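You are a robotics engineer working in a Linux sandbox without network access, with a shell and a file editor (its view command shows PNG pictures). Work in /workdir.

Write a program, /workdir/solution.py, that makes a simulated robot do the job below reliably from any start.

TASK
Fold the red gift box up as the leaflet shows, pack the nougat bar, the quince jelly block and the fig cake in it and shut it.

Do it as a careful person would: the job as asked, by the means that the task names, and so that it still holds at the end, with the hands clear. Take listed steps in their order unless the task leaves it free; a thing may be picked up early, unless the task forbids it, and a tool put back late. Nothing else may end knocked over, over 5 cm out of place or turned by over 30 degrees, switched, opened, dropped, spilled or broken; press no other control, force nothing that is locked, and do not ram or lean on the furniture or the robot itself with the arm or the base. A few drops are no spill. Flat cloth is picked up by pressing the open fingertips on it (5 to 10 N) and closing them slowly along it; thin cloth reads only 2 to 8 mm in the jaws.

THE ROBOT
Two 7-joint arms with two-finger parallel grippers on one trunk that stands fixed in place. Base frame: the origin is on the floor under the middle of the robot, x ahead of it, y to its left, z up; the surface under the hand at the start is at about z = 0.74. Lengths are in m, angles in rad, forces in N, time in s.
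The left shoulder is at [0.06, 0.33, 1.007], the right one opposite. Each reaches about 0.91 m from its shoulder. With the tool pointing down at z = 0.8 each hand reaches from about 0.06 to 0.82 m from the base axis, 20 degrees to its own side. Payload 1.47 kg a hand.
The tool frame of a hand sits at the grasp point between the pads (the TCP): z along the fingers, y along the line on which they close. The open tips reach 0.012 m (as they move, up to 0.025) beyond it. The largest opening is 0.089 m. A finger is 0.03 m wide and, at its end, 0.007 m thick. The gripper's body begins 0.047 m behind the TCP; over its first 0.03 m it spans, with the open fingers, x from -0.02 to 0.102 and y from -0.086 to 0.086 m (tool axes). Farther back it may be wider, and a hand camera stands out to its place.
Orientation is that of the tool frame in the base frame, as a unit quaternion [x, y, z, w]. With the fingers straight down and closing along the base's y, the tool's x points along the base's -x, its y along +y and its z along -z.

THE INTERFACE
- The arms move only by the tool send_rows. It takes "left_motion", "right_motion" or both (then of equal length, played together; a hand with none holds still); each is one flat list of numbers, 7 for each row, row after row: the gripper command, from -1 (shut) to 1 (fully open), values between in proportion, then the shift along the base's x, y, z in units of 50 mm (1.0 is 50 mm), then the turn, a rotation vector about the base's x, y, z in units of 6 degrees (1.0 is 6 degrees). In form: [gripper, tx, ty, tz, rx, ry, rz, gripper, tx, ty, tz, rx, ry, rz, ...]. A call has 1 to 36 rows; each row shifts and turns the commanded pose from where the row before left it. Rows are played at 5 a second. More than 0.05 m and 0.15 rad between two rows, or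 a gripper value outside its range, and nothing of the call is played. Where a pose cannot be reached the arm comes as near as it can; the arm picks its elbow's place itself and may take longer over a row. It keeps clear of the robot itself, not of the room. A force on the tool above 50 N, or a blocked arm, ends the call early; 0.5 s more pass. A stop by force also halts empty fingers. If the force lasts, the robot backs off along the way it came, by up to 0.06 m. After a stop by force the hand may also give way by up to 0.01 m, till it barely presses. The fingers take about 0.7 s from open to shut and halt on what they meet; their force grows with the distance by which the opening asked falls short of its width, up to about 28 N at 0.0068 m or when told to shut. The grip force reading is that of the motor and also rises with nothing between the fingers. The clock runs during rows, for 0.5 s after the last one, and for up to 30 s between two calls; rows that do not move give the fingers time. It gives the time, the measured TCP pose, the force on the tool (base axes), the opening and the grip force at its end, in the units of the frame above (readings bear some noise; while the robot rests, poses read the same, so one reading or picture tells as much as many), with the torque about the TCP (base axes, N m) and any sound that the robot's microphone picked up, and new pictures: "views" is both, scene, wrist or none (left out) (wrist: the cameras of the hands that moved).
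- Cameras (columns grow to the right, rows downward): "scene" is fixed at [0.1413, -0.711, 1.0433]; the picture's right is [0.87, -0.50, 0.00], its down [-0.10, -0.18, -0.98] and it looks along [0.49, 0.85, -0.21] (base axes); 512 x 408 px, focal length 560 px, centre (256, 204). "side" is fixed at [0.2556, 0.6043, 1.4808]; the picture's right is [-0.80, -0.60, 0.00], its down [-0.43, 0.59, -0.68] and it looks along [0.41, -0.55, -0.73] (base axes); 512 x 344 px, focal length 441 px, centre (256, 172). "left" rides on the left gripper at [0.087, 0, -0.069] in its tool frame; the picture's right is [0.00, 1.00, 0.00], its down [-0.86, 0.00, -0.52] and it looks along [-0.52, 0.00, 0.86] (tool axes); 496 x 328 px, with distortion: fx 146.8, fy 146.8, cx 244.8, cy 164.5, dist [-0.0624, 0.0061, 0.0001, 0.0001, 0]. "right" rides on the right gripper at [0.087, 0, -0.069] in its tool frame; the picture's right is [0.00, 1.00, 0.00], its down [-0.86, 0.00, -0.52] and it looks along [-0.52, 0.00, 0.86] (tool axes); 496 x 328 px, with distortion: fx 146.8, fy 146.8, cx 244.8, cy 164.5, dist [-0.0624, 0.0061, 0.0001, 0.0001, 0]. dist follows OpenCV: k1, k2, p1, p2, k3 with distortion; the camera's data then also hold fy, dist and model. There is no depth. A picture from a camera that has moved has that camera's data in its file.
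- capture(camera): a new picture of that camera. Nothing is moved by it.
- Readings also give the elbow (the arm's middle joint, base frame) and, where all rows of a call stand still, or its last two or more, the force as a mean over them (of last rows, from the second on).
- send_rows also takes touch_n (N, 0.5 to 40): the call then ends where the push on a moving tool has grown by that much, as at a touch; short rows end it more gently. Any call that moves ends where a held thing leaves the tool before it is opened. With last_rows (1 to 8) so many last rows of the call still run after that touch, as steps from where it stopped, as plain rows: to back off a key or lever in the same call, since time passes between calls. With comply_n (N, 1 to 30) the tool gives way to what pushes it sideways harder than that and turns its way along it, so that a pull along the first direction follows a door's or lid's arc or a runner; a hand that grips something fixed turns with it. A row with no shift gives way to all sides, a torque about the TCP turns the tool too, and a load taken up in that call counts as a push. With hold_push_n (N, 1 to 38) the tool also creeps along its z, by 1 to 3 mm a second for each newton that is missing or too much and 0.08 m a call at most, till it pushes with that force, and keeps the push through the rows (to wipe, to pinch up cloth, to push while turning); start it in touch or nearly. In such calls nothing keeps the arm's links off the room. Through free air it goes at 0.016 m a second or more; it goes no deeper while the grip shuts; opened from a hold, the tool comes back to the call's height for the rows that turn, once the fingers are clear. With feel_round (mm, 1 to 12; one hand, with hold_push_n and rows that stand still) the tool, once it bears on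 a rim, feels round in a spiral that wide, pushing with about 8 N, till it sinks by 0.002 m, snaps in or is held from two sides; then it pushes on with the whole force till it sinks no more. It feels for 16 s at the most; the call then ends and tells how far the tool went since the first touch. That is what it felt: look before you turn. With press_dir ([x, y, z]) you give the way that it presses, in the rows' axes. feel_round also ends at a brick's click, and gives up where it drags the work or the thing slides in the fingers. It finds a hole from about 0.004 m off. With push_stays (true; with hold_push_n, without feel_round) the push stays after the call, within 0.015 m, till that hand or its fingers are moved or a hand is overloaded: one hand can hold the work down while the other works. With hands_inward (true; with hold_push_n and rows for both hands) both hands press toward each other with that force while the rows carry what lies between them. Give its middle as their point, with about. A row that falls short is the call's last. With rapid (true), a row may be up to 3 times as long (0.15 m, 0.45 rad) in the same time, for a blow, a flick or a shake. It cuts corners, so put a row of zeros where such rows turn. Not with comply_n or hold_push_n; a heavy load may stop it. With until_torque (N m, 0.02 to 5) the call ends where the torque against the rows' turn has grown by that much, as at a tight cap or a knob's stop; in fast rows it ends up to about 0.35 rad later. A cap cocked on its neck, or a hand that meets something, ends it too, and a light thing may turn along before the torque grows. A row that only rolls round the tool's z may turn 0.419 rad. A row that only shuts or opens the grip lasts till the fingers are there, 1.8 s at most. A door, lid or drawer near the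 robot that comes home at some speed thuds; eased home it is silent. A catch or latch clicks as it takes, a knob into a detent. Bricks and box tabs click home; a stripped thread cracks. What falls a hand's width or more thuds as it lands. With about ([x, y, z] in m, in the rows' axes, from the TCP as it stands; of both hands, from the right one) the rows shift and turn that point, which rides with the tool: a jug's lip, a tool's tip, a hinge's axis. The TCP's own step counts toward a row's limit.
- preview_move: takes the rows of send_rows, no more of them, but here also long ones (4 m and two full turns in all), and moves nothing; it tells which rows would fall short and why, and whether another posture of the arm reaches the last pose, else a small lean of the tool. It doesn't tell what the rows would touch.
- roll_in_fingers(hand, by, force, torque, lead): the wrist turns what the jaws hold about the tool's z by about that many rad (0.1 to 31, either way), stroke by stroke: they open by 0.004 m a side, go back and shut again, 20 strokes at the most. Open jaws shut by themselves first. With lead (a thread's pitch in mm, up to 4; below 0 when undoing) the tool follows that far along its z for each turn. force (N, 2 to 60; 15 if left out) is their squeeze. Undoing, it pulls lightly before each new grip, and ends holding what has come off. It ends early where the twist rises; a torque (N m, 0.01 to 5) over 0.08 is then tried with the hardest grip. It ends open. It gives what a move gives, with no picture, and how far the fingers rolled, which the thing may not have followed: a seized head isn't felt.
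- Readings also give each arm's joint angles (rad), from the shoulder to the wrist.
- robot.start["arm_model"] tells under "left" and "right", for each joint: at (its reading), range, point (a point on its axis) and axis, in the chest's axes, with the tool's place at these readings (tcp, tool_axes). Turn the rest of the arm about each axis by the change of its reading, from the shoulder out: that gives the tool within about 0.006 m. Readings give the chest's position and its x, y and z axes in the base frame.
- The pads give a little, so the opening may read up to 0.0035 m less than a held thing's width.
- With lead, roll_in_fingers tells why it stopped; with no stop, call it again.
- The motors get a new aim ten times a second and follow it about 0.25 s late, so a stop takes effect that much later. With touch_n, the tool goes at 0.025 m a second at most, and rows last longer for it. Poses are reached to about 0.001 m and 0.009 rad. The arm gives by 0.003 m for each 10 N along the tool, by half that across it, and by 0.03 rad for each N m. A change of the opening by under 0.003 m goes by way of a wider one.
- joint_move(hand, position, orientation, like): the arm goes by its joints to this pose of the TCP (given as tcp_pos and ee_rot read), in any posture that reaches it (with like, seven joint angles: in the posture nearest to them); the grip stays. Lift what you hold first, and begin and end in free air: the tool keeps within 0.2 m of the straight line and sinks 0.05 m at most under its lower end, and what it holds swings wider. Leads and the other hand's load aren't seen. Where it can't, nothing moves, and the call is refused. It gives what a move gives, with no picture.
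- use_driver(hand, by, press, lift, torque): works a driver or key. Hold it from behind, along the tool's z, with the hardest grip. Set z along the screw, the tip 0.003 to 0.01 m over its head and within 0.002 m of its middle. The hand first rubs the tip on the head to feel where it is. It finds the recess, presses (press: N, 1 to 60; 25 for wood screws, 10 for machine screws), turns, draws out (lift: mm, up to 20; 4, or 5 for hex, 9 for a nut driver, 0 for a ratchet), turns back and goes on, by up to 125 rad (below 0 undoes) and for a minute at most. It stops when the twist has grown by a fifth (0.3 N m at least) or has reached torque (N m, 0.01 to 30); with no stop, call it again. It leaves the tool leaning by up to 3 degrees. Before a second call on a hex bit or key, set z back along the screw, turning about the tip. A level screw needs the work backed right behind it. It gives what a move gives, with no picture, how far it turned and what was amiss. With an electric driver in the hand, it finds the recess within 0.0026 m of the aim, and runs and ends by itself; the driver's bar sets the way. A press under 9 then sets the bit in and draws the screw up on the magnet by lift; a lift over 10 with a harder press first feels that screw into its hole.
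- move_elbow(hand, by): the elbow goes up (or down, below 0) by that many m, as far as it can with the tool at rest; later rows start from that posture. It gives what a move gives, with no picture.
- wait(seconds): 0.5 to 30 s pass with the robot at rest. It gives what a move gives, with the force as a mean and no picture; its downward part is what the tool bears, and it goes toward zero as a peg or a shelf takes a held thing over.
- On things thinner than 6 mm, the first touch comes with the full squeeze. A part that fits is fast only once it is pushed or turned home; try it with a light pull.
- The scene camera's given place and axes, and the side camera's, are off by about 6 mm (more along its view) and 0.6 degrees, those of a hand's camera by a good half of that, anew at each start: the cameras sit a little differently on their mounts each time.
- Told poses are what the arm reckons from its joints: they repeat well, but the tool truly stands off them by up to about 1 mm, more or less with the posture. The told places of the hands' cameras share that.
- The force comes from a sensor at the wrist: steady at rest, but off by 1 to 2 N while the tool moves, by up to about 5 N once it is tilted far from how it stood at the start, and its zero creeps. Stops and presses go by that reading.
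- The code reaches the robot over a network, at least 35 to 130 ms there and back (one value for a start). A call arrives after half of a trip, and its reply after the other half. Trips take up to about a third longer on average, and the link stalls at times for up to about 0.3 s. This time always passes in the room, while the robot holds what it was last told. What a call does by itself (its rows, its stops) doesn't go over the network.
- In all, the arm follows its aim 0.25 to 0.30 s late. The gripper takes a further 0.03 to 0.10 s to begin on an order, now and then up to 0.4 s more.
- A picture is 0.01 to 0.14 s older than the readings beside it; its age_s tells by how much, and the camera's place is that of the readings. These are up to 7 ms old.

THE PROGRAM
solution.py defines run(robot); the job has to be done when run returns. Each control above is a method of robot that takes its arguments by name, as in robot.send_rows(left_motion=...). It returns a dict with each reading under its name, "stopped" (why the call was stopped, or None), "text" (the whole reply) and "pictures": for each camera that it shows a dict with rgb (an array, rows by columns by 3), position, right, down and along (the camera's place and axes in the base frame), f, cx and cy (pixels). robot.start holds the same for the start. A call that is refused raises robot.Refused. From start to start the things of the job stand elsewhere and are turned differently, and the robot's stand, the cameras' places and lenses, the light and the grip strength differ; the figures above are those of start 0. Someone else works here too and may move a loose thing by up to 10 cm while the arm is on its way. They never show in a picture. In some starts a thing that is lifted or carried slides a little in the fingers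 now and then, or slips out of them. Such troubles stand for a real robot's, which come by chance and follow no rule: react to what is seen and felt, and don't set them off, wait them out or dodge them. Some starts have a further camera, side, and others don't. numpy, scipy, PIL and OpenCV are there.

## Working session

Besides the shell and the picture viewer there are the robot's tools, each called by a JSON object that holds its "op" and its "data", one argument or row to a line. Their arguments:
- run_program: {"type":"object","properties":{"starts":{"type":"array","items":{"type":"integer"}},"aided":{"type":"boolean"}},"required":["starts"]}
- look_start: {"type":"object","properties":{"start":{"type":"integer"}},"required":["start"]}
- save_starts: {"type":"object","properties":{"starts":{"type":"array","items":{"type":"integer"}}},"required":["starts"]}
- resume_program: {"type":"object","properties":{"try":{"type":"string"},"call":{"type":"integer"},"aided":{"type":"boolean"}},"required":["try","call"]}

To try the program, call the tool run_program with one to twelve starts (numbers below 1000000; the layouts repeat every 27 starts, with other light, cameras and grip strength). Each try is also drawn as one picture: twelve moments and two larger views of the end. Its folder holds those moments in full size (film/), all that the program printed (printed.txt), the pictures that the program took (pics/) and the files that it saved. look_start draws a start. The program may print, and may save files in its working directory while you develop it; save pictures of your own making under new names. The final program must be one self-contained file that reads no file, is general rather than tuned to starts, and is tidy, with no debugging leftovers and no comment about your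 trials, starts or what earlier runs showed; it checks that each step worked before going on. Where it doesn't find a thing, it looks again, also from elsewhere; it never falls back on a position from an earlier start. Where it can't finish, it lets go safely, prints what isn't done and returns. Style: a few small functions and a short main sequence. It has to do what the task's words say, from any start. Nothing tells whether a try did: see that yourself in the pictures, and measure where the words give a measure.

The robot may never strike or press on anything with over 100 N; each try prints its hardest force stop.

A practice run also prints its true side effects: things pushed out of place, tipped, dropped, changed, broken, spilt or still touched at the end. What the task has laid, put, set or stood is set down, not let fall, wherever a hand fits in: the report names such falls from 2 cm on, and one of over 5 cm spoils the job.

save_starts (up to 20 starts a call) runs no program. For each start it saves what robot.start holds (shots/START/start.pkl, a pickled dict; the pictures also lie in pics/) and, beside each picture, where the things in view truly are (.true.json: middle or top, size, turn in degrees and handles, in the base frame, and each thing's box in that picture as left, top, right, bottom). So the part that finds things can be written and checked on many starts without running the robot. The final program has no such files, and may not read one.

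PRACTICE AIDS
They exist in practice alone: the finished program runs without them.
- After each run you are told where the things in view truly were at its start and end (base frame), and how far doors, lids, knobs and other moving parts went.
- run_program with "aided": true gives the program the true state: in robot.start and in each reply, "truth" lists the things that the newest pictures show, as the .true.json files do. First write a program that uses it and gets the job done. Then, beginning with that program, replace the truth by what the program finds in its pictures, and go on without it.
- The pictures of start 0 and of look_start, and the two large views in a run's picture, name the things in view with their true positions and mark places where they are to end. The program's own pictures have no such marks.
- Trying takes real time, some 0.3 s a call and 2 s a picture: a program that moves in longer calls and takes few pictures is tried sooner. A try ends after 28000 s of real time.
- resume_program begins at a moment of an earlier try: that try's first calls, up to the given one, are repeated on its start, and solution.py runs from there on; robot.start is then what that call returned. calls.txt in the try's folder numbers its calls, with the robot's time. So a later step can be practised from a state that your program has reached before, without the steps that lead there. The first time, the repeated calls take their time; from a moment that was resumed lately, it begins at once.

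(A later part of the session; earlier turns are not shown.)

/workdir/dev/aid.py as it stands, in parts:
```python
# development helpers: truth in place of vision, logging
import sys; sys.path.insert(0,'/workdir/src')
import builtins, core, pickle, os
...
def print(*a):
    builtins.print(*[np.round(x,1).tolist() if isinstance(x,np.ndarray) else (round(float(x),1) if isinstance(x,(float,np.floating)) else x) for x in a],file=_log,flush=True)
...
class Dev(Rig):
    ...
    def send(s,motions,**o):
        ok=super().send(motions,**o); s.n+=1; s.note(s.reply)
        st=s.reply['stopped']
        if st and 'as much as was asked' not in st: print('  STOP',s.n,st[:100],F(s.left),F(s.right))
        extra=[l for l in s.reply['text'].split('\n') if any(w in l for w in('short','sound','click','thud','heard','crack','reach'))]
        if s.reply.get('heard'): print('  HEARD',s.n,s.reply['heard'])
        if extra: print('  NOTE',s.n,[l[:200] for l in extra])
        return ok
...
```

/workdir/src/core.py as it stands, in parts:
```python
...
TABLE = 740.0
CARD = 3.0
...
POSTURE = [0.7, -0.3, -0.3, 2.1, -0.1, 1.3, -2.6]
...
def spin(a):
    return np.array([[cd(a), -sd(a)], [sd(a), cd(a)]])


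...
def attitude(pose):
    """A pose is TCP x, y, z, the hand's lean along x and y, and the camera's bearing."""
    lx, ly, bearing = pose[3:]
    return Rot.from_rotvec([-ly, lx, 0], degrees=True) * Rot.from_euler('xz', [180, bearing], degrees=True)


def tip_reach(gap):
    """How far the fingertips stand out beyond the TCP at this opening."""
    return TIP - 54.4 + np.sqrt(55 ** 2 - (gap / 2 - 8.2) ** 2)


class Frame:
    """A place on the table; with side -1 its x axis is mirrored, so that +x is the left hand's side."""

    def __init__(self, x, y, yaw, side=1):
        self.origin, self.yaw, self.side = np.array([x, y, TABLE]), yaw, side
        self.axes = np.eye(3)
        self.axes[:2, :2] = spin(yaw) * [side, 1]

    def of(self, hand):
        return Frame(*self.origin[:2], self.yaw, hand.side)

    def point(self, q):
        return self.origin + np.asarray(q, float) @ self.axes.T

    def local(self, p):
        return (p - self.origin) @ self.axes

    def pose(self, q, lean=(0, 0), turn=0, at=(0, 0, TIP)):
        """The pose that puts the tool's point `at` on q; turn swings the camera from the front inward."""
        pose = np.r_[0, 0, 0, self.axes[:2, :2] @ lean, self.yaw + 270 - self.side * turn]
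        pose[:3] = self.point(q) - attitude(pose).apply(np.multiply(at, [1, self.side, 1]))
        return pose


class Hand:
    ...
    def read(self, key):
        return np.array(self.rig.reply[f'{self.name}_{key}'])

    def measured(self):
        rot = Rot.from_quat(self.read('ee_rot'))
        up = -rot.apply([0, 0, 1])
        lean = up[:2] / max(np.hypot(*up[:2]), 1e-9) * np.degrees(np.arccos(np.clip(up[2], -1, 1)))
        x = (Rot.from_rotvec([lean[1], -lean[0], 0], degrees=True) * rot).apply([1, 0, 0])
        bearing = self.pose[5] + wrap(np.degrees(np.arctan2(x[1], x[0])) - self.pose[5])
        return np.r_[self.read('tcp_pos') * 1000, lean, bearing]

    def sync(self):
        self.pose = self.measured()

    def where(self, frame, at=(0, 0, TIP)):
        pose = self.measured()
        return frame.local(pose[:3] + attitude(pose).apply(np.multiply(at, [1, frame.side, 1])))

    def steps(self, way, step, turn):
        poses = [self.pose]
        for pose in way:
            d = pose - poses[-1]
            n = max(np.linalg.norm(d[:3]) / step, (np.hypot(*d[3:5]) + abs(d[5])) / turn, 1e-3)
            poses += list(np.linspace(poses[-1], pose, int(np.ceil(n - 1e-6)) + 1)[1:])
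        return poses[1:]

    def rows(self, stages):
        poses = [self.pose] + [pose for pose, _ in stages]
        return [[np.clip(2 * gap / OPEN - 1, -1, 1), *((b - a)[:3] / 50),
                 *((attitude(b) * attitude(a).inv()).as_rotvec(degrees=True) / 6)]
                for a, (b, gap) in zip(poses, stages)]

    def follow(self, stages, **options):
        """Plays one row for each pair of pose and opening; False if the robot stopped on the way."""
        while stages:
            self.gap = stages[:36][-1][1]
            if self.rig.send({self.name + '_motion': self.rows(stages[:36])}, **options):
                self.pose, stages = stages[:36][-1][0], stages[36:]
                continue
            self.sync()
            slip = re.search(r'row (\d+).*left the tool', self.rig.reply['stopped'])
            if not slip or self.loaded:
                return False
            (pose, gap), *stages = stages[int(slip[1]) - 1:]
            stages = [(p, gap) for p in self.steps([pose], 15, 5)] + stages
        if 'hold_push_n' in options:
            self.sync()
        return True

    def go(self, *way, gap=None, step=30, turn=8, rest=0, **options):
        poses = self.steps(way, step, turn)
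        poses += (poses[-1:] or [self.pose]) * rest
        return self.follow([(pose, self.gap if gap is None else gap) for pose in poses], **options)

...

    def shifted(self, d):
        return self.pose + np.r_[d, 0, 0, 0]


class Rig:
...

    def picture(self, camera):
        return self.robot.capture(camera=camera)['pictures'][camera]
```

```bash
cd /workdir; python - <<'E'
s=open('src/core.py').read()
s=s.replace("""                self.pose, stages = stages[:36][-1][0], stages[36:]
                continue
""","""                self.pose, stages = stages[:36][-1][0], stages[36:]
                if 'out of reach' in self.rig.reply['text']:
                    self.sync()
                continue
""")
s=s.replace("""    def shifted(self, d):""","""    def jump(self, pose, like):
        \"\"\"Goes by the joints, which also settles the arm's posture.\"\"\"
        try:
            self.rig.reply = self.rig.robot.joint_move(hand=self.name, position=list(pose[:3] / 1000),
                                                       orientation=list(attitude(pose).as_quat()), like=list(like))
            self.pose = pose
        except self.rig.robot.Refused:
            self.go(pose)
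        self.sync()

    def shifted(self, d):""")
s=s.replace("""    def picture(self, camera):""","""    def both(self, poses, gap=0, step=30, rest=0, **options):
        \"\"\"Moves the two hands together; poses lists pairs of left and right poses.\"\"\"
        ways = [[], []]
        for pair in poses:
            starts = [way[-1] if way else hand.pose for way, hand in zip(ways, self.hands)]
            n = max(rows_needed(a, b, step, 8) for a, b in zip(starts, pair))
            for way, a, b in zip(ways, starts, pair):
                way += list(np.linspace(a, b, n + 1)[1:])
        ways = [way + way[-1:] * rest for way in ways]
        for k in range(0, len(ways[0]), 36):
            parts = [[(pose, gap) for pose in way[k:k + 36]] for way in ways]
            done = self.send({h.name + '_motion': h.rows(part) for h, part in zip(self.hands, parts)}, **options)
            for hand, part in zip(self.hands, parts):
                hand.pose, hand.gap = part[-1]
                if not done or 'out of reach' in self.reply['text']:
                    hand.sync()
            if not done:
                return False
        return True

    def picture(self, camera):""")
s=s.replace("""            d = pose - poses[-1]
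            n = max(np.linalg.norm(d[:3]) / step, (np.hypot(*d[3:5]) + abs(d[5])) / turn, 1e-3)
            poses += list(np.linspace(poses[-1], pose, int(np.ceil(n - 1e-6)) + 1)[1:])
""","""            poses += list(np.linspace(poses[-1], pose, rows_needed(poses[-1], pose, step, turn) + 1)[1:])
""")
s=s.replace("""class Frame:""","""def rows_needed(a, b, step, turn):
    d = b - a
    return int(np.ceil(max(np.linalg.norm(d[:3]) / step, (np.hypot(*d[3:5]) + abs(d[5])) / turn, 1e-3) - 1e-6))


class Frame:""")
open('src/core.py','w').write(s)
E
cat > solution.py <<'E'
import sys; sys.path.insert(0,'/workdir/dev')
from aid import *
def run(robot):
    r=Dev(robot); out=[]
    room=Frame(0,0,-90)
    for h in r.hands: h.jump(room.of(h).pose([200,480,240]),POSTURE); print(h.pose,h.read('joint angles'),r.reply['t'])
    for q,turn in ([150,520,215],0),([190,560,195],90),([170,580,195],180),([130,560,185],270):
        r.both([[room.of(h).pose(q,(0,0),turn) for h in r.hands]],rest=1)
        for h in r.hands:
            p=r.picture(h.name); out.append((h.name,p,{k.name:(k.measured(),k.read('finger_gap')*1000) for k in r.hands}))
        print(turn,*[h.read('joint angles') for h in r.hands])
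    pickle.dump((out,r.T),open('survey.pkl','wb'))
E
```

```text
(no output)
```

{"op": "run_program", "data": {
  "starts": [1,2,4,8,9,10],
  "aided": true
}}

```text
start 1: the program ran to its end; ended at 14 s after 14 calls; force stops 0; side effects: none; picture: runs/046_start1/film.png
truly, at the start (base frame, m): red gift box middle [0.476, 0.035, 0.741], turned 149.0 degrees; nougat bar middle [0.412, -0.255, 0.748], turned 139.0 degrees; red gift box inside top [0.474, 0.032, 0.743], turned 149.0 degrees; quince jelly block middle [0.594, -0.206, 0.748], turned 20.0 degrees; fig cake middle [0.76, 0.266, 0.748], turned 99.0 degrees; red gift box right front ear middle [0.43, 0.152, 0.741], turned to -0.0 degrees (shut 90.0, open 0.0); red gift box right wall top middle [0.348, 0.113, 0.741], turned to -0.0 degrees (shut 90.0, open 0.0); red gift box right outer wall middle [0.378, 0.095, 0.741], turned to -0.0 degrees (shut 90.0, open 0.0); red gift box right inner wall middle [0.319, 0.13, 0.741], turned to -0.0 degrees (shut 90.0, open 0.0); red gift box front wall middle [0.516, 0.101, 0.741], turned to -0.0 degrees (shut 90.0, open 0.0); red gift box tuck flap middle [0.358, -0.159, 0.741], turned to -0.0 degrees (shut 90.0, open 0.0); red gift box left lid wing middle [0.477, -0.146, 0.741], turned to 0.0 degrees (shut 90.0, open 0.0); red gift box lid middle [0.396, -0.097, 0.741], turned to -0.0 degrees (shut 90.0, open 0.0); red gift box right back ear middle [0.351, 0.022, 0.741], turned to 0.0 degrees (shut 90.0, open 0.0); cross head middle [0.525, 0.395, 0.753], turned 135.0 degrees; red gift box left back ear middle [0.522, -0.082, 0.741], turned to 0.0 degrees (shut 90.0, open 0.0)
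truly, at the end (base frame, m): red gift box middle [0.476, 0.035, 0.741], turned 149.0 degrees; nougat bar middle [0.412, -0.255, 0.748], turned 139.0 degrees; red gift box inside top [0.474, 0.032, 0.743], turned 149.0 degrees; quince jelly block middle [0.594, -0.206, 0.748], turned 20.0 degrees; fig cake middle [0.76, 0.266, 0.748], turned 99.0 degrees; red gift box front wall middle [0.516, 0.101, 0.741], turned to -0.0 degrees (shut 90.0, open 0.0); red gift box left back ear middle [0.522, -0.082, 0.741], turned to 0.0 degrees (shut 90.0, open 0.0); red gift box left lid wing middle [0.477, -0.146, 0.741], turned to 0.0 degrees (shut 90.0, open 0.0); red gift box left front ear middle [0.601, 0.048, 0.741], turned to -0.0 degrees (shut 90.0, open 0.0); red gift box left wall top middle [0.604, -0.043, 0.741], turned to -0.0 degrees (shut 90.0, open 0.0); red gift box left inner wall middle [0.633, -0.06, 0.741], turned to -0.0 degrees (shut 90.0, open 0.0); red gift box left outer wall middle [0.574, -0.025, 0.741], turned to -0.0 degrees (shut 90.0, open 0.0); red gift box right front ear middle [0.43, 0.152, 0.741], turned to -0.0 degrees (shut 90.0, open 0.0); red gift box back wall middle [0.436, -0.032, 0.741], turned to -0.0 degrees (shut 90.0, open 0.0); red gift box lid middle [0.396, -0.097, 0.741], turned to -0.0 degrees (shut 90.0, open 0.0); red gift box right outer wall middle [0.378, 0.095, 0.741], turned to -0.0 degrees (shut 90.0, open 0.0)
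truly, parts that move: red gift box right front ear turns from 90 (shut) to 0 (open) degrees: -0 at the start, -0 to -0 on the way, -0 at the end; red gift box right wall top turns from 90 (shut) to 0 (open) degrees: -0 at the start, -0 to -0 on the way, -0 at the end; red gift box right outer wall turns from 90 (shut) to 0 (open) degrees: -0 at the start, -0 to -0 on the way, -0 at the end; red gift box right inner wall turns from 90 (shut) to 0 (open) degrees: -0 at the start, -0 to -0 on the way, -0 at the end; red gift box front wall turns from 90 (shut) to 0 (open) degrees: -0 at the start, -0 to -0 on the way, -0 at the end; red gift box tuck flap turns from 90 (shut) to 0 (open) degrees: -0 at the start, -0 to -0 on the way, -0 at the end; red gift box left lid wing turns from 90 (shut) to 0 (open) degrees: 0 at the start, 0 to 0 on the way, 0 at the end; red gift box lid turns from 90 (shut) to 0 (open) degrees: -0 at the start, -0 to -0 on the way, -0 at the end

start 2: the program ran to its end; ended at 20 s after 14 calls; force stops 0; side effects: none; picture: runs/046_start2/film.png
truly, at the start (base frame, m): red gift box middle [0.569, -0.012, 0.741], turned -90.0 degrees; nougat bar middle [0.437, -0.216, 0.748], turned 90.0 degrees; red gift box inside top [0.573, -0.012, 0.743], turned -90.0 degrees; quince jelly block middle [0.728, -0.229, 0.748], turned 119.0 degrees; fig cake middle [0.751, 0.193, 0.748], turned -3.0 degrees; long peg middle [0.619, -0.5, 0.798], turned 90.0 degrees; short peg middle [0.571, -0.5, 0.778], turned 90.0 degrees; long peg middle [0.619, -0.536, 0.798], turned 90.0 degrees; short peg middle [0.571, -0.536, 0.778], turned 90.0 degrees; red gift box right inner wall middle [0.568, -0.196, 0.741], turned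 to -0.0 degrees (shut 90.0, open 0.0); long peg middle [0.619, -0.572, 0.798], turned 90.0 degrees; red gift box left front ear middle [0.493, 0.088, 0.741], turned to -0.0 degrees (shut 90.0, open 0.0); short peg middle [0.571, -0.572, 0.778], turned 90.0 degrees; red gift box right wall top middle [0.568, -0.162, 0.741], turned to -0.0 degrees (shut 90.0, open 0.0); red gift box left inner wall middle [0.569, 0.172, 0.741], turned to -0.0 degrees (shut 90.0, open 0.0); red gift box left wall top middle [0.569, 0.138, 0.741], turned to -0.0 degrees (shut 90.0, open 0.0)
truly, at the end (base frame, m): red gift box middle [0.569, -0.012, 0.741], turned -90.0 degrees; nougat bar middle [0.437, -0.216, 0.748], turned 90.0 degrees; red gift box inside top [0.573, -0.012, 0.743], turned -90.0 degrees; quince jelly block middle [0.728, -0.229, 0.748], turned 119.0 degrees; fig cake middle [0.751, 0.193, 0.748], turned -3.0 degrees; red gift box right outer wall middle [0.569, -0.127, 0.741], turned to -0.0 degrees (shut 90.0, open 0.0); red gift box left wall top middle [0.569, 0.138, 0.741], turned to -0.0 degrees (shut 90.0, open 0.0); red gift box left outer wall middle [0.569, 0.103, 0.741], turned to -0.0 degrees (shut 90.0, open 0.0); red gift box right wall top middle [0.568, -0.162, 0.741], turned to -0.0 degrees (shut 90.0, open 0.0); red gift box left inner wall middle [0.569, 0.172, 0.741], turned to -0.0 degrees (shut 90.0, open 0.0); red gift box right inner wall middle [0.568, -0.196, 0.741], turned to -0.0 degrees (shut 90.0, open 0.0); red gift box right front ear middle [0.492, -0.112, 0.741], turned to -0.0 degrees (shut 90.0, open 0.0); red gift box left front ear middle [0.493, 0.088, 0.741], turned to -0.0 degrees (shut 90.0, open 0.0); red gift box right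 back ear middle [0.645, -0.112, 0.741], turned to 0.0 degrees (shut 90.0, open 0.0); red gift box left back ear middle [0.645, 0.088, 0.741], turned to 0.0 degrees (shut 90.0, open 0.0); red gift box front wall middle [0.491, -0.012, 0.741], turned to 0.0 degrees (shut 90.0, open 0.0)
truly, parts that move: red gift box right inner wall turns from 90 (shut) to 0 (open) degrees: -0 at the start, -0 to -0 on the way, -0 at the end; red gift box left front ear turns from 90 (shut) to 0 (open) degrees: -0 at the start, -0 to -0 on the way, -0 at the end; red gift box right wall top turns from 90 (shut) to 0 (open) degrees: -0 at the start, -0 to -0 on the way, -0 at the end; red gift box left inner wall turns from 90 (shut) to 0 (open) degrees: -0 at the start, -0 to -0 on the way, -0 at the end; red gift box left wall top turns from 90 (shut) to 0 (open) degrees: -0 at the start, -0 to -0 on the way, -0 at the end; red gift box left outer wall turns from 90 (shut) to 0 (open) degrees: -0 at the start, -0 to -0 on the way, -0 at the end; red gift box right front ear turns from 90 (shut) to 0 (open) degrees: -0 at the start, -0 to -0 on the way, -0 at the end; red gift box right outer wall turns from 90 (shut) to 0 (open) degrees: -0 at the start, -0 to -0 on the way, -0 at the end

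start 4: the program ran to its end; ended at 15 s after 14 calls; force stops 0; side effects: none; picture: runs/046_start4/film.png
truly, at the start (base frame, m): red gift box middle [0.561, -0.011, 0.741], turned 18.0 degrees; nougat bar middle [0.637, -0.19, 0.748], turned 103.0 degrees; red gift box inside top [0.559, -0.007, 0.743], turned 18.0 degrees; quince jelly block middle [0.732, -0.157, 0.748], turned 157.0 degrees; fig cake middle [0.539, 0.357, 0.748], turned -6.0 degrees; long peg middle [0.569, -0.4, 0.798], turned 90.0 degrees; short peg middle [0.521, -0.4, 0.778], turned 90.0 degrees; long peg middle [0.569, -0.436, 0.798], turned 90.0 degrees; red gift box tuck flap middle [0.489, 0.205, 0.741], turned to -0.0 degrees (shut 90.0, open 0.0); red gift box left lid wing middle [0.422, 0.105, 0.741], turned to 0.0 degrees (shut 90.0, open 0.0); short peg middle [0.521, -0.436, 0.778], turned 90.0 degrees; red gift box lid middle [0.512, 0.136, 0.741], turned to -0.0 degrees (shut 90.0, open 0.0); red gift box left front ear middle [0.49, -0.115, 0.741], turned to -0.0 degrees (shut 90.0, open 0.0); long peg middle [0.569, -0.472, 0.798], turned 90.0 degrees; short peg middle [0.521, -0.472, 0.778], turned 90.0 degrees; red gift box left back ear middle [0.442, 0.03, 0.741], turned to 0.0 degrees (shut 90.0, open 0.0)
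truly, at the end (base frame, m): red gift box middle [0.561, -0.011, 0.741], turned 18.0 degrees; nougat bar middle [0.637, -0.19, 0.748], turned 103.0 degrees; red gift box inside top [0.559, -0.007, 0.743], turned 18.0 degrees; quince jelly block middle [0.732, -0.157, 0.748], turned 157.0 degrees; fig cake middle [0.539, 0.357, 0.748], turned -6.0 degrees; red gift box lid middle [0.512, 0.136, 0.741], turned to -0.0 degrees (shut 90.0, open 0.0); red gift box front wall middle [0.585, -0.085, 0.741], turned to 0.0 degrees (shut 90.0, open 0.0); red gift box right lid wing middle [0.602, 0.165, 0.741], turned to 0.0 degrees (shut 90.0, open 0.0); red gift box back wall middle [0.536, 0.063, 0.741], turned to -0.0 degrees (shut 90.0, open 0.0); red gift box left front ear middle [0.49, -0.115, 0.741], turned to -0.0 degrees (shut 90.0, open 0.0); red gift box right back ear middle [0.632, 0.093, 0.741], turned to 0.0 degrees (shut 90.0, open 0.0); red gift box tuck flap middle [0.489, 0.205, 0.741], turned to -0.0 degrees (shut 90.0, open 0.0); red gift box left outer wall middle [0.451, -0.047, 0.741], turned to -0.0 degrees (shut 90.0, open 0.0); red gift box left lid wing middle [0.422, 0.105, 0.741], turned to 0.0 degrees (shut 90.0, open 0.0); red gift box right front ear middle [0.68, -0.052, 0.741], turned to -0.0 degrees (shut 90.0, open 0.0); red gift box right outer wall middle [0.67, 0.025, 0.741], turned to -0.0 degrees (shut 90.0, open 0.0)
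truly, parts that move: red gift box tuck flap turns from 90 (shut) to 0 (open) degrees: -0 at the start, -0 to -0 on the way, -0 at the end; red gift box left lid wing turns from 90 (shut) to 0 (open) degrees: 0 at the start, 0 to 0 on the way, 0 at the end; red gift box lid turns from 90 (shut) to 0 (open) degrees: -0 at the start, -0 to -0 on the way, -0 at the end; red gift box left front ear turns from 90 (shut) to 0 (open) degrees: -0 at the start, -0 to -0 on the way, -0 at the end; red gift box left back ear turns from 90 (shut) to 0 (open) degrees: 0 at the start, 0 to 0 on the way, 0 at the end; red gift box right lid wing turns from 90 (shut) to 0 (open) degrees: 0 at the start, 0 to 0 on the way, 0 at the end; red gift box back wall turns from 90 (shut) to 0 (open) degrees: -0 at the start, -0 to -0 on the way, -0 at the end; red gift box left wall top turns from 90 (shut) to 0 (open) degrees: -0 at the start, -0 to -0 on the way, -0 at the end

start 8: the program ran to its end; ended at 14 s after 14 calls; force stops 0; side effects: none; picture: runs/046_start8/film.png
truly, at the start (base frame, m): red gift box middle [0.547, -0.036, 0.741], turned -103.0 degrees; nougat bar middle [0.717, -0.233, 0.748], turned -88.0 degrees; red gift box inside top [0.551, -0.037, 0.743], turned -103.0 degrees; quince jelly block middle [0.633, -0.243, 0.748], turned -100.0 degrees; fig cake middle [0.667, 0.204, 0.748], turned 86.0 degrees; red gift box right front ear middle [0.451, -0.117, 0.741], turned to -0.0 degrees (shut 90.0, open 0.0); red gift box right inner wall middle [0.507, -0.216, 0.741], turned to -0.0 degrees (shut 90.0, open 0.0); red gift box right wall top middle [0.514, -0.182, 0.741], turned to -0.0 degrees (shut 90.0, open 0.0); red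 gift box right outer wall middle [0.522, -0.148, 0.741], turned to -0.0 degrees (shut 90.0, open 0.0); red gift box front wall middle [0.472, -0.019, 0.741], turned to 0.0 degrees (shut 90.0, open 0.0); red gift box right back ear middle [0.6, -0.151, 0.741], turned to 0.0 degrees (shut 90.0, open 0.0); red gift box left front ear middle [0.495, 0.078, 0.741], turned to -0.0 degrees (shut 90.0, open 0.0); short peg middle [0.521, -0.45, 0.778], turned 90.0 degrees; long peg middle [0.569, -0.45, 0.798], turned 90.0 degrees; red gift box back wall middle [0.624, -0.054, 0.741], turned to -0.0 degrees (shut 90.0, open 0.0); red gift box left outer wall middle [0.573, 0.076, 0.741], turned to -0.0 degrees (shut 90.0, open 0.0)
truly, at the end (base frame, m): red gift box middle [0.547, -0.036, 0.741], turned -103.0 degrees; nougat bar middle [0.717, -0.233, 0.748], turned -88.0 degrees; red gift box inside top [0.551, -0.037, 0.743], turned -103.0 degrees; quince jelly block middle [0.633, -0.243, 0.748], turned -100.0 degrees; fig cake middle [0.667, 0.204, 0.748], turned 86.0 degrees; red gift box left wall top middle [0.581, 0.11, 0.741], turned to -0.0 degrees (shut 90.0, open 0.0); red gift box left inner wall middle [0.588, 0.143, 0.741], turned to -0.0 degrees (shut 90.0, open 0.0); red gift box right outer wall middle [0.522, -0.148, 0.741], turned to -0.0 degrees (shut 90.0, open 0.0); red gift box right back ear middle [0.6, -0.151, 0.741], turned to 0.0 degrees (shut 90.0, open 0.0); red gift box left outer wall middle [0.573, 0.076, 0.741], turned to -0.0 degrees (shut 90.0, open 0.0); red gift box right wall top middle [0.514, -0.182, 0.741], turned to -0.0 degrees (shut 90.0, open 0.0); red gift box left front ear middle [0.495, 0.078, 0.741], turned to -0.0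 degrees (shut 90.0, open 0.0); red gift box right inner wall middle [0.507, -0.216, 0.741], turned to -0.0 degrees (shut 90.0, open 0.0); red gift box back wall middle [0.624, -0.054, 0.741], turned to -0.0 degrees (shut 90.0, open 0.0); red gift box right front ear middle [0.451, -0.117, 0.741], turned to -0.0 degrees (shut 90.0, open 0.0); red gift box left back ear middle [0.644, 0.045, 0.741], turned to 0.0 degrees (shut 90.0, open 0.0)
truly, parts that move: red gift box right front ear turns from 90 (shut) to 0 (open) degrees: -0 at the start, -0 to -0 on the way, -0 at the end; red gift box right inner wall turns from 90 (shut) to 0 (open) degrees: -0 at the start, -0 to -0 on the way, -0 at the end; red gift box right wall top turns from 90 (shut) to 0 (open) degrees: -0 at the start, -0 to -0 on the way, -0 at the end; red gift box right outer wall turns from 90 (shut) to 0 (open) degrees: -0 at the start, -0 to -0 on the way, -0 at the end; red gift box front wall turns from 90 (shut) to 0 (open) degrees: 0 at the start, 0 to 0 on the way, 0 at the end; red gift box right back ear turns from 90 (shut) to 0 (open) degrees: 0 at the start, 0 to 0 on the way, 0 at the end; red gift box left front ear turns from 90 (shut) to 0 (open) degrees: -0 at the start, -0 to -0 on the way, -0 at the end; red gift box back wall turns from 90 (shut) to 0 (open) degrees: -0 at the start, -0 to -0 on the way, -0 at the end

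start 9: the program ran to its end; ended at 15 s after 14 calls; force stops 0; side effects: none; picture: runs/046_start9/film.png
truly, at the start (base frame, m): red gift box middle [0.486, 0.082, 0.741], turned -84.0 degrees; nougat bar middle [0.393, -0.123, 0.748], turned 56.0 degrees; red gift box inside top [0.49, 0.082, 0.743], turned -84.0 degrees; quince jelly block middle [0.729, -0.168, 0.748], turned -45.0 degrees; fig cake middle [0.667, 0.328, 0.748], turned -143.0 degrees; cross head middle [0.525, 0.445, 0.753], turned 135.0 degrees; red gift box left inner wall middle [0.466, 0.265, 0.741], turned to -0.0 degrees (shut 90.0, open 0.0); red gift box left wall top middle [0.469, 0.231, 0.741], turned to -0.0 degrees (shut 90.0, open 0.0); red gift box left back ear middle [0.551, 0.19, 0.741], turned to 0.0 degrees (shut 90.0, open 0.0); red gift box left outer wall middle [0.473, 0.196, 0.741], turned to -0.0 degrees (shut 90.0, open 0.0); red gift box left lid wing middle [0.628, 0.193, 0.741], turned to 0.0 degrees (shut 90.0, open 0.0); cross head middle [0.605, 0.51, 0.753], turned 110.0 degrees; bell cover middle [0.695, 0.44, 0.752], turned 90.0 degrees; finial nut middle [0.5, 0.53, 0.756], turned 90.0 degrees; red gift box right front ear middle [0.421, -0.026, 0.741], turned to -0.0 degrees (shut 90.0, open 0.0); red gift box left front ear middle [0.399, 0.173, 0.741], turned to -0.0 degrees (shut 90.0, open 0.0)
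truly, at the end (base frame, m): red gift box middle [0.486, 0.082, 0.741], turned -84.0 degrees; nougat bar middle [0.393, -0.123, 0.748], turned 56.0 degrees; red gift box inside top [0.49, 0.082, 0.743], turned -84.0 degrees; quince jelly block middle [0.729, -0.168, 0.748], turned -45.0 degrees; fig cake middle [0.667, 0.328, 0.748], turned -143.0 degrees; red gift box back wall middle [0.564, 0.09, 0.741], turned to -0.0 degrees (shut 90.0, open 0.0); red gift box left back ear middle [0.551, 0.19, 0.741], turned to 0.0 degrees (shut 90.0, open 0.0); red gift box right inner wall middle [0.506, -0.101, 0.741], turned to -0.0 degrees (shut 90.0, open 0.0); red gift box right wall top middle [0.502, -0.067, 0.741], turned to -0.0 degrees (shut 90.0, open 0.0); red gift box lid middle [0.639, 0.099, 0.741], turned to -0.0 degrees (shut 90.0, open 0.0); red gift box left lid wing middle [0.628, 0.193, 0.741], turned to 0.0 degrees (shut 90.0, open 0.0); red gift box left outer wall middle [0.473, 0.196, 0.741], turned to -0.0 degrees (shut 90.0, open 0.0); red gift box right outer wall middle [0.498, -0.033, 0.741], turned to -0.0 degrees (shut 90.0, open 0.0); red gift box right back ear middle [0.573, -0.009, 0.741], turned to 0.0 degrees (shut 90.0, open 0.0); red gift box left wall top middle [0.469, 0.231, 0.741], turned to -0.0 degrees (shut 90.0, open 0.0); red gift box tuck flap middle [0.712, 0.107, 0.741], turned to -0.0 degrees (shut 90.0, open 0.0)
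truly, parts that move: red gift box left inner wall turns from 90 (shut) to 0 (open) degrees: -0 at the start, -0 to -0 on the way, -0 at the end; red gift box left wall top turns from 90 (shut) to 0 (open) degrees: -0 at the start, -0 to -0 on the way, -0 at the end; red gift box left back ear turns from 90 (shut) to 0 (open) degrees: 0 at the start, 0 to 0 on the way, 0 at the end; red gift box left outer wall turns from 90 (shut) to 0 (open) degrees: -0 at the start, -0 to -0 on the way, -0 at the end; red gift box left lid wing turns from 90 (shut) to 0 (open) degrees: 0 at the start, 0 to 0 on the way, 0 at the end; red gift box right front ear turns from 90 (shut) to 0 (open) degrees: -0 at the start, -0 to -0 on the way, -0 at the end; red gift box left front ear turns from 90 (shut) to 0 (open) degrees: -0 at the start, -0 to -0 on the way, -0 at the end; red gift box back wall turns from 90 (shut) to 0 (open) degrees: -0 at the start, -0 to -0 on the way, -0 at the end

start 10: the program ran to its end; ended at 16 s after 14 calls; force stops 0; side effects: none; picture: runs/046_start10/film.png
truly, at the start (base frame, m): red gift box middle [0.627, 0.058, 0.741], turned 64.0 degrees; nougat bar middle [0.451, -0.227, 0.748], turned -38.0 degrees; red gift box inside top [0.623, 0.06, 0.743], turned 64.0 degrees; quince jelly block middle [0.6, -0.202, 0.748], turned -3.0 degrees; fig cake middle [0.658, 0.319, 0.748], turned -33.0 degrees; long peg middle [0.569, -0.45, 0.798], turned 90.0 degrees; red gift box left inner wall middle [0.546, -0.107, 0.741], turned to -0.0 degrees (shut 90.0, open 0.0); short peg middle [0.521, -0.45, 0.778], turned 90.0 degrees; red gift box left wall top middle [0.561, -0.076, 0.741], turned to -0.0 degrees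 (shut 90.0, open 0.0); long peg middle [0.569, -0.486, 0.798], turned 90.0 degrees; short peg middle [0.521, -0.486, 0.778], turned 90.0 degrees; red gift box left outer wall middle [0.576, -0.045, 0.741], turned to -0.0 degrees (shut 90.0, open 0.0); red gift box left front ear middle [0.652, -0.065, 0.741], turned to -0.0 degrees (shut 90.0, open 0.0); long peg middle [0.569, -0.522, 0.798], turned 90.0 degrees; short peg middle [0.521, -0.522, 0.778], turned 90.0 degrees; red gift box left back ear middle [0.514, 0.002, 0.741], turned to 0.0 degrees (shut 90.0, open 0.0)
truly, at the end (base frame, m): red gift box middle [0.627, 0.058, 0.741], turned 64.0 degrees; nougat bar middle [0.451, -0.227, 0.748], turned -38.0 degrees; red gift box inside top [0.623, 0.06, 0.743], turned 64.0 degrees; quince jelly block middle [0.6, -0.202, 0.748], turned -3.0 degrees; fig cake middle [0.658, 0.319, 0.748], turned -33.0 degrees; red gift box left inner wall middle [0.546, -0.107, 0.741], turned to -0.0 degrees (shut 90.0, open 0.0); red gift box back wall middle [0.557, 0.093, 0.741], turned to -0.0 degrees (shut 90.0, open 0.0); red gift box left wall top middle [0.561, -0.076, 0.741], turned to -0.0 degrees (shut 90.0, open 0.0); red gift box right back ear middle [0.602, 0.182, 0.741], turned to 0.0 degrees (shut 90.0, open 0.0); red gift box lid middle [0.488, 0.126, 0.741], turned to -0.0 degrees (shut 90.0, open 0.0); red gift box left outer wall middle [0.576, -0.045, 0.741], turned to -0.0 degrees (shut 90.0, open 0.0); red gift box right lid wing middle [0.53, 0.211, 0.741], turned to 0.0 degrees (shut 90.0, open 0.0); red gift box left front ear middle [0.652, -0.065, 0.741], turned to -0.0 degrees (shut 90.0, open 0.0); red gift box right outer wall middle [0.677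, 0.162, 0.741], turned to -0.0 degrees (shut 90.0, open 0.0); red gift box left back ear middle [0.514, 0.002, 0.741], turned to 0.0 degrees (shut 90.0, open 0.0); red gift box tuck flap middle [0.423, 0.158, 0.741], turned to -0.0 degrees (shut 90.0, open 0.0)
truly, parts that move: red gift box left inner wall turns from 90 (shut) to 0 (open) degrees: -0 at the start, -0 to -0 on the way, -0 at the end; red gift box left wall top turns from 90 (shut) to 0 (open) degrees: -0 at the start, -0 to -0 on the way, -0 at the end; red gift box left outer wall turns from 90 (shut) to 0 (open) degrees: -0 at the start, -0 to -0 on the way, -0 at the end; red gift box left front ear turns from 90 (shut) to 0 (open) degrees: -0 at the start, -0 to -0 on the way, -0 at the end; red gift box left back ear turns from 90 (shut) to 0 (open) degrees: 0 at the start, 0 to 0 on the way, 0 at the end; red gift box right lid wing turns from 90 (shut) to 0 (open) degrees: 0 at the start, 0 to 0 on the way, 0 at the end; red gift box tuck flap turns from 90 (shut) to 0 (open) degrees: -0 at the start, -0 to -0 on the way, -0 at the end; red gift box lid turns from 90 (shut) to 0 (open) degrees: -0 at the start, -0 to -0 on the way, -0 at the end
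```

```bash
cd /workdir; for d in $(ls -d runs/*/ | sort | tail -6 | head -3); do echo $d; cat $d/log.txt | cut -c1-200; done; ls runs/046*
```

```text
runs/046_start1/
[480.6, 200.3, 1004.8, 0.2, 0.1, 180.0] [0.8, -0.1, -0.5, 2.1, -0.1, 1.2, -2.8] 1.1
[480.6, -200.0, 1003.9, 0.2, 0.1, 180.1] [0.8, -0.1, -0.4, 2.1, -0.1, 1.2, -2.8] 2.5
0 [0.8, 0.1, -0.4, 1.9, 0.0, 1.1, -2.8] [0.8, 0.1, -0.4, 1.9, 0.0, 1.1, -2.8]
90 [0.8, 0.2, -0.5, 1.9, 0.1, 1.1, -1.4] [0.7, 0.2, -0.5, 1.9, 0.1, 1.1, -1.4]
180 [0.9, 0.3, -0.7, 1.7, 0.2, 1.2, 0.1] [0.9, 0.3, -0.7, 1.7, 0.2, 1.2, 0.1]
270 [1.2, 0.4, -1.0, 1.8, 0.3, 1.1, 1.7] [1.2, 0.4, -1.0, 1.8, 0.3, 1.2, 1.7]
runs/046_start10/
[479.3, 199.8, 1003.9, 0.2, 0.0, 180.1] [0.8, -0.1, -0.5, 2.1, -0.1, 1.2, -2.8] 1.1
[480.0, -200.4, 1004.7, 0.3, 0.1, 180.1] [0.8, -0.1, -0.4, 2.1, -0.1, 1.2, -2.8] 4.2
0 [0.8, 0.1, -0.4, 1.9, 0.0, 1.1, -2.8] [0.8, 0.1, -0.4, 1.9, 0.0, 1.1, -2.8]
90 [0.8, 0.2, -0.5, 1.8, 0.1, 1.1, -1.4] [0.8, 0.2, -0.6, 1.9, 0.1, 1.1, -1.4]
180 [0.9, 0.3, -0.7, 1.7, 0.2, 1.2, 0.1] [0.9, 0.3, -0.7, 1.7, 0.2, 1.2, 0.1]
270 [1.2, 0.4, -1.0, 1.8, 0.4, 1.2, 1.7] [1.2, 0.4, -1.0, 1.8, 0.4, 1.2, 1.7]
runs/046_start2/
[479.8, 200.1, 1003.6, 0.2, 0.2, 179.8] [0.8, -0.1, -0.4, 2.1, -0.1, 1.2, -2.8] 1.0
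[479.9, -200.1, 1004.7, -0.2, 0.1, 179.9] [0.7, -0.1, -0.4, 2.1, -0.1, 1.2, -2.8] 8.0
0 [0.8, 0.1, -0.4, 1.9, 0.0, 1.1, -2.8] [0.7, 0.1, -0.4, 1.9, 0.0, 1.2, -2.8]
90 [0.8, 0.2, -0.6, 1.8, 0.1, 1.1, -1.4] [0.8, 0.2, -0.6, 1.9, 0.1, 1.1, -1.4]
180 [0.9, 0.3, -0.7, 1.7, 0.2, 1.2, 0.1] [0.9, 0.3, -0.7, 1.7, 0.2, 1.2, 0.1]
270 [1.2, 0.4, -1.0, 1.8, 0.3, 1.1, 1.7] [1.2, 0.4, -1.0, 1.8, 0.4, 1.2, 1.7]
runs/046_start1:
calls.txt
film
film.png
log.txt
pics
printed.txt
solution.py
survey.pkl

runs/046_start10:
calls.txt
film
film.png
log.txt
pics
printed.txt
solution.py
survey.pkl

runs/046_start2:
calls.txt
film
film.png
log.txt
pics
printed.txt
solution.py
survey.pkl

runs/046_start4:
calls.txt
film
film.png
log.txt
pics
printed.txt
solution.py
survey.pkl

runs/046_start8:
calls.txt
film
film.png
log.txt
pics
printed.txt
solution.py
survey.pkl

runs/046_start9:
calls.txt
film
film.png
log.txt
pics
printed.txt
solution.py
survey.pkl
```

```bash
cd /workdir
cat > src/see.py <<'E'
import cv2
from core import *

NAMES = {1: 'right', -1: 'left'}


def mirrored(half):
    return half + [(-x, y) for x, y in half[::-1]]


def panels():
    """Each panel of the blank: the panel it hangs on, a point of its crease, its outward direction and its outline."""
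    found = {'base': (None, (0, 0), (0, 0), mirrored([(83.25, -46.5), (83.25, 46.5)])),
             'front wall': ('base', (0, -46.5), (0, -1), mirrored([(80, -46.5), (80, -108.7), (10, -108.7), (7, -101.6), (1, -98.7)])),
             'back wall': ('base', (0, 46.5), (0, 1), mirrored([(80, 46.5), (80, 109.4)])),
             'lid': ('back wall', (0, 109.4), (0, 1), mirrored([(72, 109.4), (72, 199)])),
             'tuck': ('lid', (0, 199), (0, 1), mirrored([(67.5, 199), (67.5, 237), (65, 246), (58.5, 252.5), (49.5, 255)]))}
    ear = np.array([(80, 49.5), (119, 49.5), (122, 53), (122, 91), (97, 106), (80, 106.5)])
    flaps = {'front ear': ('front wall', ear * [1, -1]), 'back ear': ('back wall', ear),
             'wing': ('lid', [(72, 112), (80, 113), (97, 120), (110, 130), (126, 149), (126, 171.5), (72, 192.5)]),
             'outer wall': ('base', [(83.25, -47), (146.3, -47), (146.3, 47), (83.25, 47)]),
             'wall top': ('outer wall', [(146.3, -43.5), (153.1, -43.5), (153.1, 43.5), (146.3, 43.5)]),
             'inner wall': ('wall top', [(153.1, -43.3), (213, -40.5), (213, 40.5), (153.1, 43.3)])}
    for side, name in NAMES.items():
        for flap, (parent, outline) in flaps.items():
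            outline = np.multiply(outline, [side, 1])
            found[f'{name} {flap}'] = (parent if parent in found else f'{name} {parent}', (outline[0, 0], 0), (side, 0), outline)
    return found


def rim(outline, step=4):
    corners = np.array(outline, float)
    sides = [np.linspace(a, b, int(np.hypot(*(b - a)) // step) + 1, endpoint=False) for a, b in zip(corners, np.roll(corners, -1, 0))]
    return np.pad(np.vstack(sides), [(0, 0), (0, 1)])


PANELS = panels()
CREASES = list(PANELS)[1:]
RIMS = [rim(panel[3]) for panel in PANELS.values()]


def placed(state):
    """Turn and shift of every panel's middle plane; a state is x, y, yaw and the angle of every crease."""
    turn = np.eye(3)
    turn[:2, :2] = spin(state[2])
    found = {'base': (turn, np.array([*state[:2], TABLE + CARD / 2]))}
    for name, a in zip(CREASES, np.radians(state[3:])):
        parent, point, (x, y), _ = PANELS[name]
        k = np.array([[0, 0, -x], [0, 0, -y], [x, y, 0]])
        fold, point = np.eye(3) + np.sin(a) * k + (1 - np.cos(a)) * k @ k, np.array([*point, 0])
        turn, shift = found[parent]
        found[name] = turn @ fold, shift + turn @ (point - fold @ point)
    return list(found.values())


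def gripper_parts(gap):
    """Rough convex hulls of a gripper, in its tool frame."""
    def block(x, y, z):
        return [(a, b, c) for a in x for b in y for c in z]

    parts = [block((-16, 16), (s * gap / 2, s * (gap / 2 + 9)), [tip_reach(gap)]) + block((-16, 16), (s * gap / 2, s * (gap / 2 + 14)), [-18])
             for s in (1, -1)]
    parts += [block((-16, 16), (0, s * (gap / 2 + 17)), [-20]) + block((-16, 16), (0, s * (gap / 3 + 60)), (-45, -70)) for s in (1, -1)]
    parts += [block((-24, 24), (-55, 55), [-47]) + block((-47, 40), (-50, 50), (-100, -330)), block((76, 113), (-15, 15), (-62, -100))]
    share = np.linspace(0, 1, 7)[:, None, None, None]
    return [(share * part + (1 - share) * part[:, None]).reshape(-1, 3) for part in map(np.array, parts)]


class View:
    """A picture of a hand's camera, with the pixels marked that the grippers hide."""

    def __init__(self, name, picture, grippers):
        self.name, self.lens = name, picture
        self.place = np.array(picture['position']) * 1000
        self.axes = np.array([picture[k] for k in ('right', 'down', 'along')])
        self.rgb = picture['rgb'].astype('f4')
        self.chroma = self.rgb @ np.float32([1, -2, 1])
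        self.red = cv2.blur(self.chroma, (2, 2)) / (cv2.blur(self.rgb.sum(2), (2, 2)) + 30)
        self.mount = np.zeros(6)
        hidden = np.zeros(self.red.shape, 'u1')
        for pose, gap in grippers:
            for part in gripper_parts(gap):
                part = pose[:3] + attitude(pose).apply(part)
                part = part[(part - self.place) @ self.axes[2] > 0.25 * np.linalg.norm(part - self.place, axis=1)]
                if len(part):
                    cv2.fillConvexPoly(hidden, cv2.convexHull(self.pixels(part).astype('i4')), 1)
        self.clear = 1 - cv2.dilate(hidden, np.ones((11, 11), 'u1'))

    def pixels(self, points):
        q = (points - self.place) @ self.axes.T - self.mount[:3]
        q = q + np.cross(np.radians(self.mount[3:]), q)
        q = q[..., :2] / np.maximum(q[..., 2:], np.linalg.norm(q, axis=-1, keepdims=True) / 5)
        r2, (k1, k2, *_) = (q * q).sum(-1, keepdims=True), self.lens['dist']
        return q * (1 + k1 * r2 + k2 * r2 * r2) * [self.lens['f'], self.lens['fy']] + [self.lens['cx'], self.lens['cy']]

    def faces(self, planes):
        """Pixels of the rims of all panels, each on the face that the camera sees."""
        return self.pixels(np.vstack([points @ turn.T + shift + turn[:, 2] * np.sign((self.place - shift) @ turn[:, 2]) * CARD / 2
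                                      for points, (turn, shift) in zip(RIMS, planes)]))

    def cover(self, planes):
        rims = np.split(self.faces(planes), np.cumsum([len(points) for points in RIMS])[:-1])
        mask = np.zeros(self.red.shape, 'u1')
        for points in rims:
            cv2.fillPoly(mask, [np.round(points * 8).astype('i4')], 1, shift=3)
        return mask, rims

    def edges(self, planes, reach):
        """For the rim points on the box's outline: their numbers, their normals, and where red ends in the picture."""
        mask, rims = self.cover(planes)
        along = np.vstack([(np.roll(p, -1, 0) - np.roll(p, 1, 0)) * np.sign(cv2.contourArea(p.astype('f4'), True)) for p in rims])
        along /= np.linalg.norm(along, axis=1, keepdims=True) + 1e-9
        points, out = np.vstack(rims), along[:, ::-1] * [1, -1]

        def across(image, offsets, aside=0):
            return sample(image, (points + aside * along)[:, None] + out[:, None] * np.array(offsets)[:, None])

        t = np.arange(-reach - 1, reach + 1.1, 0.5)
        fall = sum(across(self.chroma, t - 1, k) - across(self.chroma, t + 1, k) for k in (-1, 0, 1))
        fits = (across(self.red, t - 2) > 0.17) & (across(self.red, t + 2) < 0.15) & (across(self.clear, t) > 0)
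        score = (fall * fits * np.exp(-t * t / reach ** 2))[:, 1:-1] * ((fall[:, 1:-1] >= fall[:, :-2]) & (fall[:, 1:-1] > fall[:, 2:]))
        due = (across(mask, [2, 3.5, 5]).max(1) == 0) & (across(mask, [-1.5, -3]).min(1) > 0) & (across(self.clear, [-3, 3]).min(1) > 0)
        index = np.flatnonzero(due & (score.max(1) > 0))
        best = score[index].argmax(1) + 1
        a, b, c = (fall[index, best + k] for k in (-1, 0, 1))
        return index, out[index], points[index] + out[index] * (t[best] + 0.25 * (a - c) / (a - 2 * b + c))[:, None], due.sum()


def sample(image, pixels):
    pixels = pixels.astype('f4')
    return cv2.remap(image, pixels[..., 0], pixels[..., 1], cv2.INTER_LINEAR)


def fit(views, state, spread, mounts=None):
    """Lays the box's outline on the red edges. Given mounts, also learns how each camera sits on its hand.
    Returns the state and the share of the outline that was found."""
    cameras = list(mounts or {})
    prior = np.concatenate([state, [0], *[np.zeros(6) for _ in cameras]])
    spread = np.concatenate([spread, [0.3], *[[3, 3, 3, 0.4, 0.4, 0.4] for _ in cameras]])
    n, p = len(state), prior.copy()

    def misses(p, matches):
        planes = placed(p[:n])
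        for k, name in enumerate(cameras):
            mounts[name][:] = p[n + 1 + 6 * k:][:6]
        return np.concatenate([((view.faces(planes)[index] - seen) * out).sum(1) + p[n] for view, (index, out, seen, _) in zip(views, matches)])

    for reach in 12, 10, 7, 5, 3, 3, 2:
        matches = [view.edges(placed(p[:n]), reach) for view in views]
        miss = misses(p, matches)
        slope = np.array([(misses(p + step, matches) - miss) * 100 for step in np.diag(spread / 100)]).T
        step = np.zeros(len(p))
        for _ in range(5):
            weight = 1 / (1 + ((miss + slope @ step) * 4 / reach) ** 2) ** 2 / max(reach / 3, 1) ** 2
            step = -np.linalg.solve(slope.T * weight @ slope + np.eye(len(p)), slope.T * weight @ miss + (p - prior) / spread)
        p += step * spread
    return p[:n], np.sum(np.abs(misses(p, matches)) < 1) / max(sum(match[3] for match in matches), 30)


def search(views, state, far, swing):
    """The place, within far and swing of the state's, where most of the box falls on red."""
    inside = [points[::6] * 0.85 + points.mean(0) * 0.15 for points in RIMS]
    cloud = np.vstack([points @ turn.T + shift for points, (turn, shift) in zip(inside, placed(np.r_[0, 0, 0, state[3:]]))])
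    maps = [cv2.blur(np.where(view.clear, (view.red > 0.17) - 0.6, 0).astype('f4'), (5, 5)) for view in views]
    state = state.copy()
    for far, swing, step in (far, swing, 18), (18, 9, 4):
        shifts = np.mgrid[-far:far + 1:step, -far:far + 1:step, 0:1].reshape(3, -1).T + [*state[:2], 0]
        yaws = state[2] + np.arange(-swing, swing + 1, step / 2)
        scores = [sum(sample(image, view.pixels(shifts[:, None] + np.c_[cloud[:, :2] @ spin(yaw).T, cloud[:, 2]])).sum(1)
                      for view, image in zip(views, maps)) for yaw in yaws]
        k, m = np.unravel_index(np.argmax(scores), np.shape(scores))
        state[:3] = *shifts[m, :2], yaws[k]
    return state
E
cat > dev/vtest.py <<'E'
import sys,glob,time,pickle; sys.path.insert(0,'/workdir/src')
from see import *
def load(d):
    out,T=pickle.load(open(d+'/survey.pkl','rb')); mounts={'left':np.zeros(6),'right':np.zeros(6)}
    V=[View(n,p,list(g.values())) for n,p,g in out]
    for v in V: v.mount=mounts[v.name]
    return V,mounts,T
def draw(v,state,sc=1.5):
    im=cv2.resize(v.rgb[...,::-1].astype('u1'),None,fx=sc,fy=sc,interpolation=cv2.INTER_CUBIC)
    m=cv2.resize(v.clear,None,fx=sc,fy=sc,interpolation=0); im[m==0]=im[m==0]//2+np.uint8([100,0,0])
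    pl=placed(state)
    for p in v.faces(pl): cv2.circle(im,tuple(np.round((p+.5)*sc-.5).astype(int).tolist()),0,(255,255,0),-1)
    for p in v.edges(pl,3)[2]: cv2.circle(im,tuple(np.round((p+.5)*sc-.5).astype(int).tolist()),1,(0,255,0),-1)
    return im
def tile(ims,c,name='a'):
    ims=list(ims)+[ims[0]*0]*(-len(ims)%c); cv2.imwrite(f'/workdir/view/{name}.png',np.vstack([np.hstack(ims[i:i+c]) for i in range(0,len(ims),c)]))
if __name__=='__main__':
  for d in sorted(glob.glob('/workdir/runs/046*')):
    V,mounts,T=load(d); t0=time.time()
    s=search(V[:2]+V[-2:],np.r_[540,20,0,np.zeros(16)],220,180); t1=time.time()
    s2,q=fit(V,s,np.r_[10,10,5,np.full(16,.01)],mounts); t=T['red gift box']
    print(d[-7:],s[:3],s2[:3].round(1),np.round(np.array(t['centre'][:2])*1000,1),t['yaw'],round(q,2),mounts['left'].round(1),mounts['right'].round(1),round(t1-t0,1),round(time.time()-t1,1))
    for v in V[::3]: print('    ',(fit([v],s2,np.r_[10,10,5,np.full(16,.01)])[0]-s2)[:3].round(2),end='')
    print()
  tile([draw(v,s2,1.4) for v in V[2:6]],2)
E
python dev/vtest.py
```

```text
_start1 [ 302. -218. -189.] [ 302. -218. -189.] [476.  35.] 149.0 0.0 [0. 0. 0. 0. 0. 0.] [0. 0. 0. 0. 0. 0.] 2.7 1.0
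     [0. 0. 0.]     [0. 0. 0.]     [0. 0. 0.]
start10 [656.  54.  71.] [630.5  59.2  64.1] [627.  58.] 64.0 0.86 [-1.8 -0.8  2.3  0.1  0.1  0.1] [-0.2 -0.1 -0.8 -0.1  0.1 -0. ] 2.2 1.0
     [0. 0. 0.]     [-4.64  3.05  0.53]     [-0.99  0.95  0.63]
_start2 [ 588.  -44. -189.] [ 588.  -44. -189.] [569. -12.] -90.0 0.0 [0. 0. 0. 0. 0. 0.] [0. 0. 0. 0. 0. 0.] 2.0 1.1
     [0. 0. 0.]     [0. 0. 0.]     [0. 0. 0.]
_start4 [ 556. -218. -189.] [ 556. -218. -189.] [561. -11.] 18.0 0.0 [0. 0. 0. 0. 0. 0.] [0. 0. 0. 0. 0. 0.] 2.0 1.0
     [0. 0. 0.]     [0. 0. 0.]     [0. 0. 0.]
_start8 [ 562.  -12. -189.] [ 561.5  -14.2 -191. ] [547. -36.] -103.0 0.03 [-0.2 -0.1  0.1 -0.   0.   0. ] [0. 0. 0. 0. 0. 0.] 2.0 1.0
     [0. 0. 0.]     [0. 0. 0.]     [0. 0. 0.]
_start9 [ 412.  166. -167.] [ 408.5  167.3 -166.5] [486.  82.] -84.0 0.41 [ 0.  -0.2 -0.2 -0.  -0.  -0. ] [0. 0. 0. 0. 0. 0.] 2.0 1.1
     [0. 0. 0.]     [0. 0. 0.]     [-0.14 -0.   -0.02]
```

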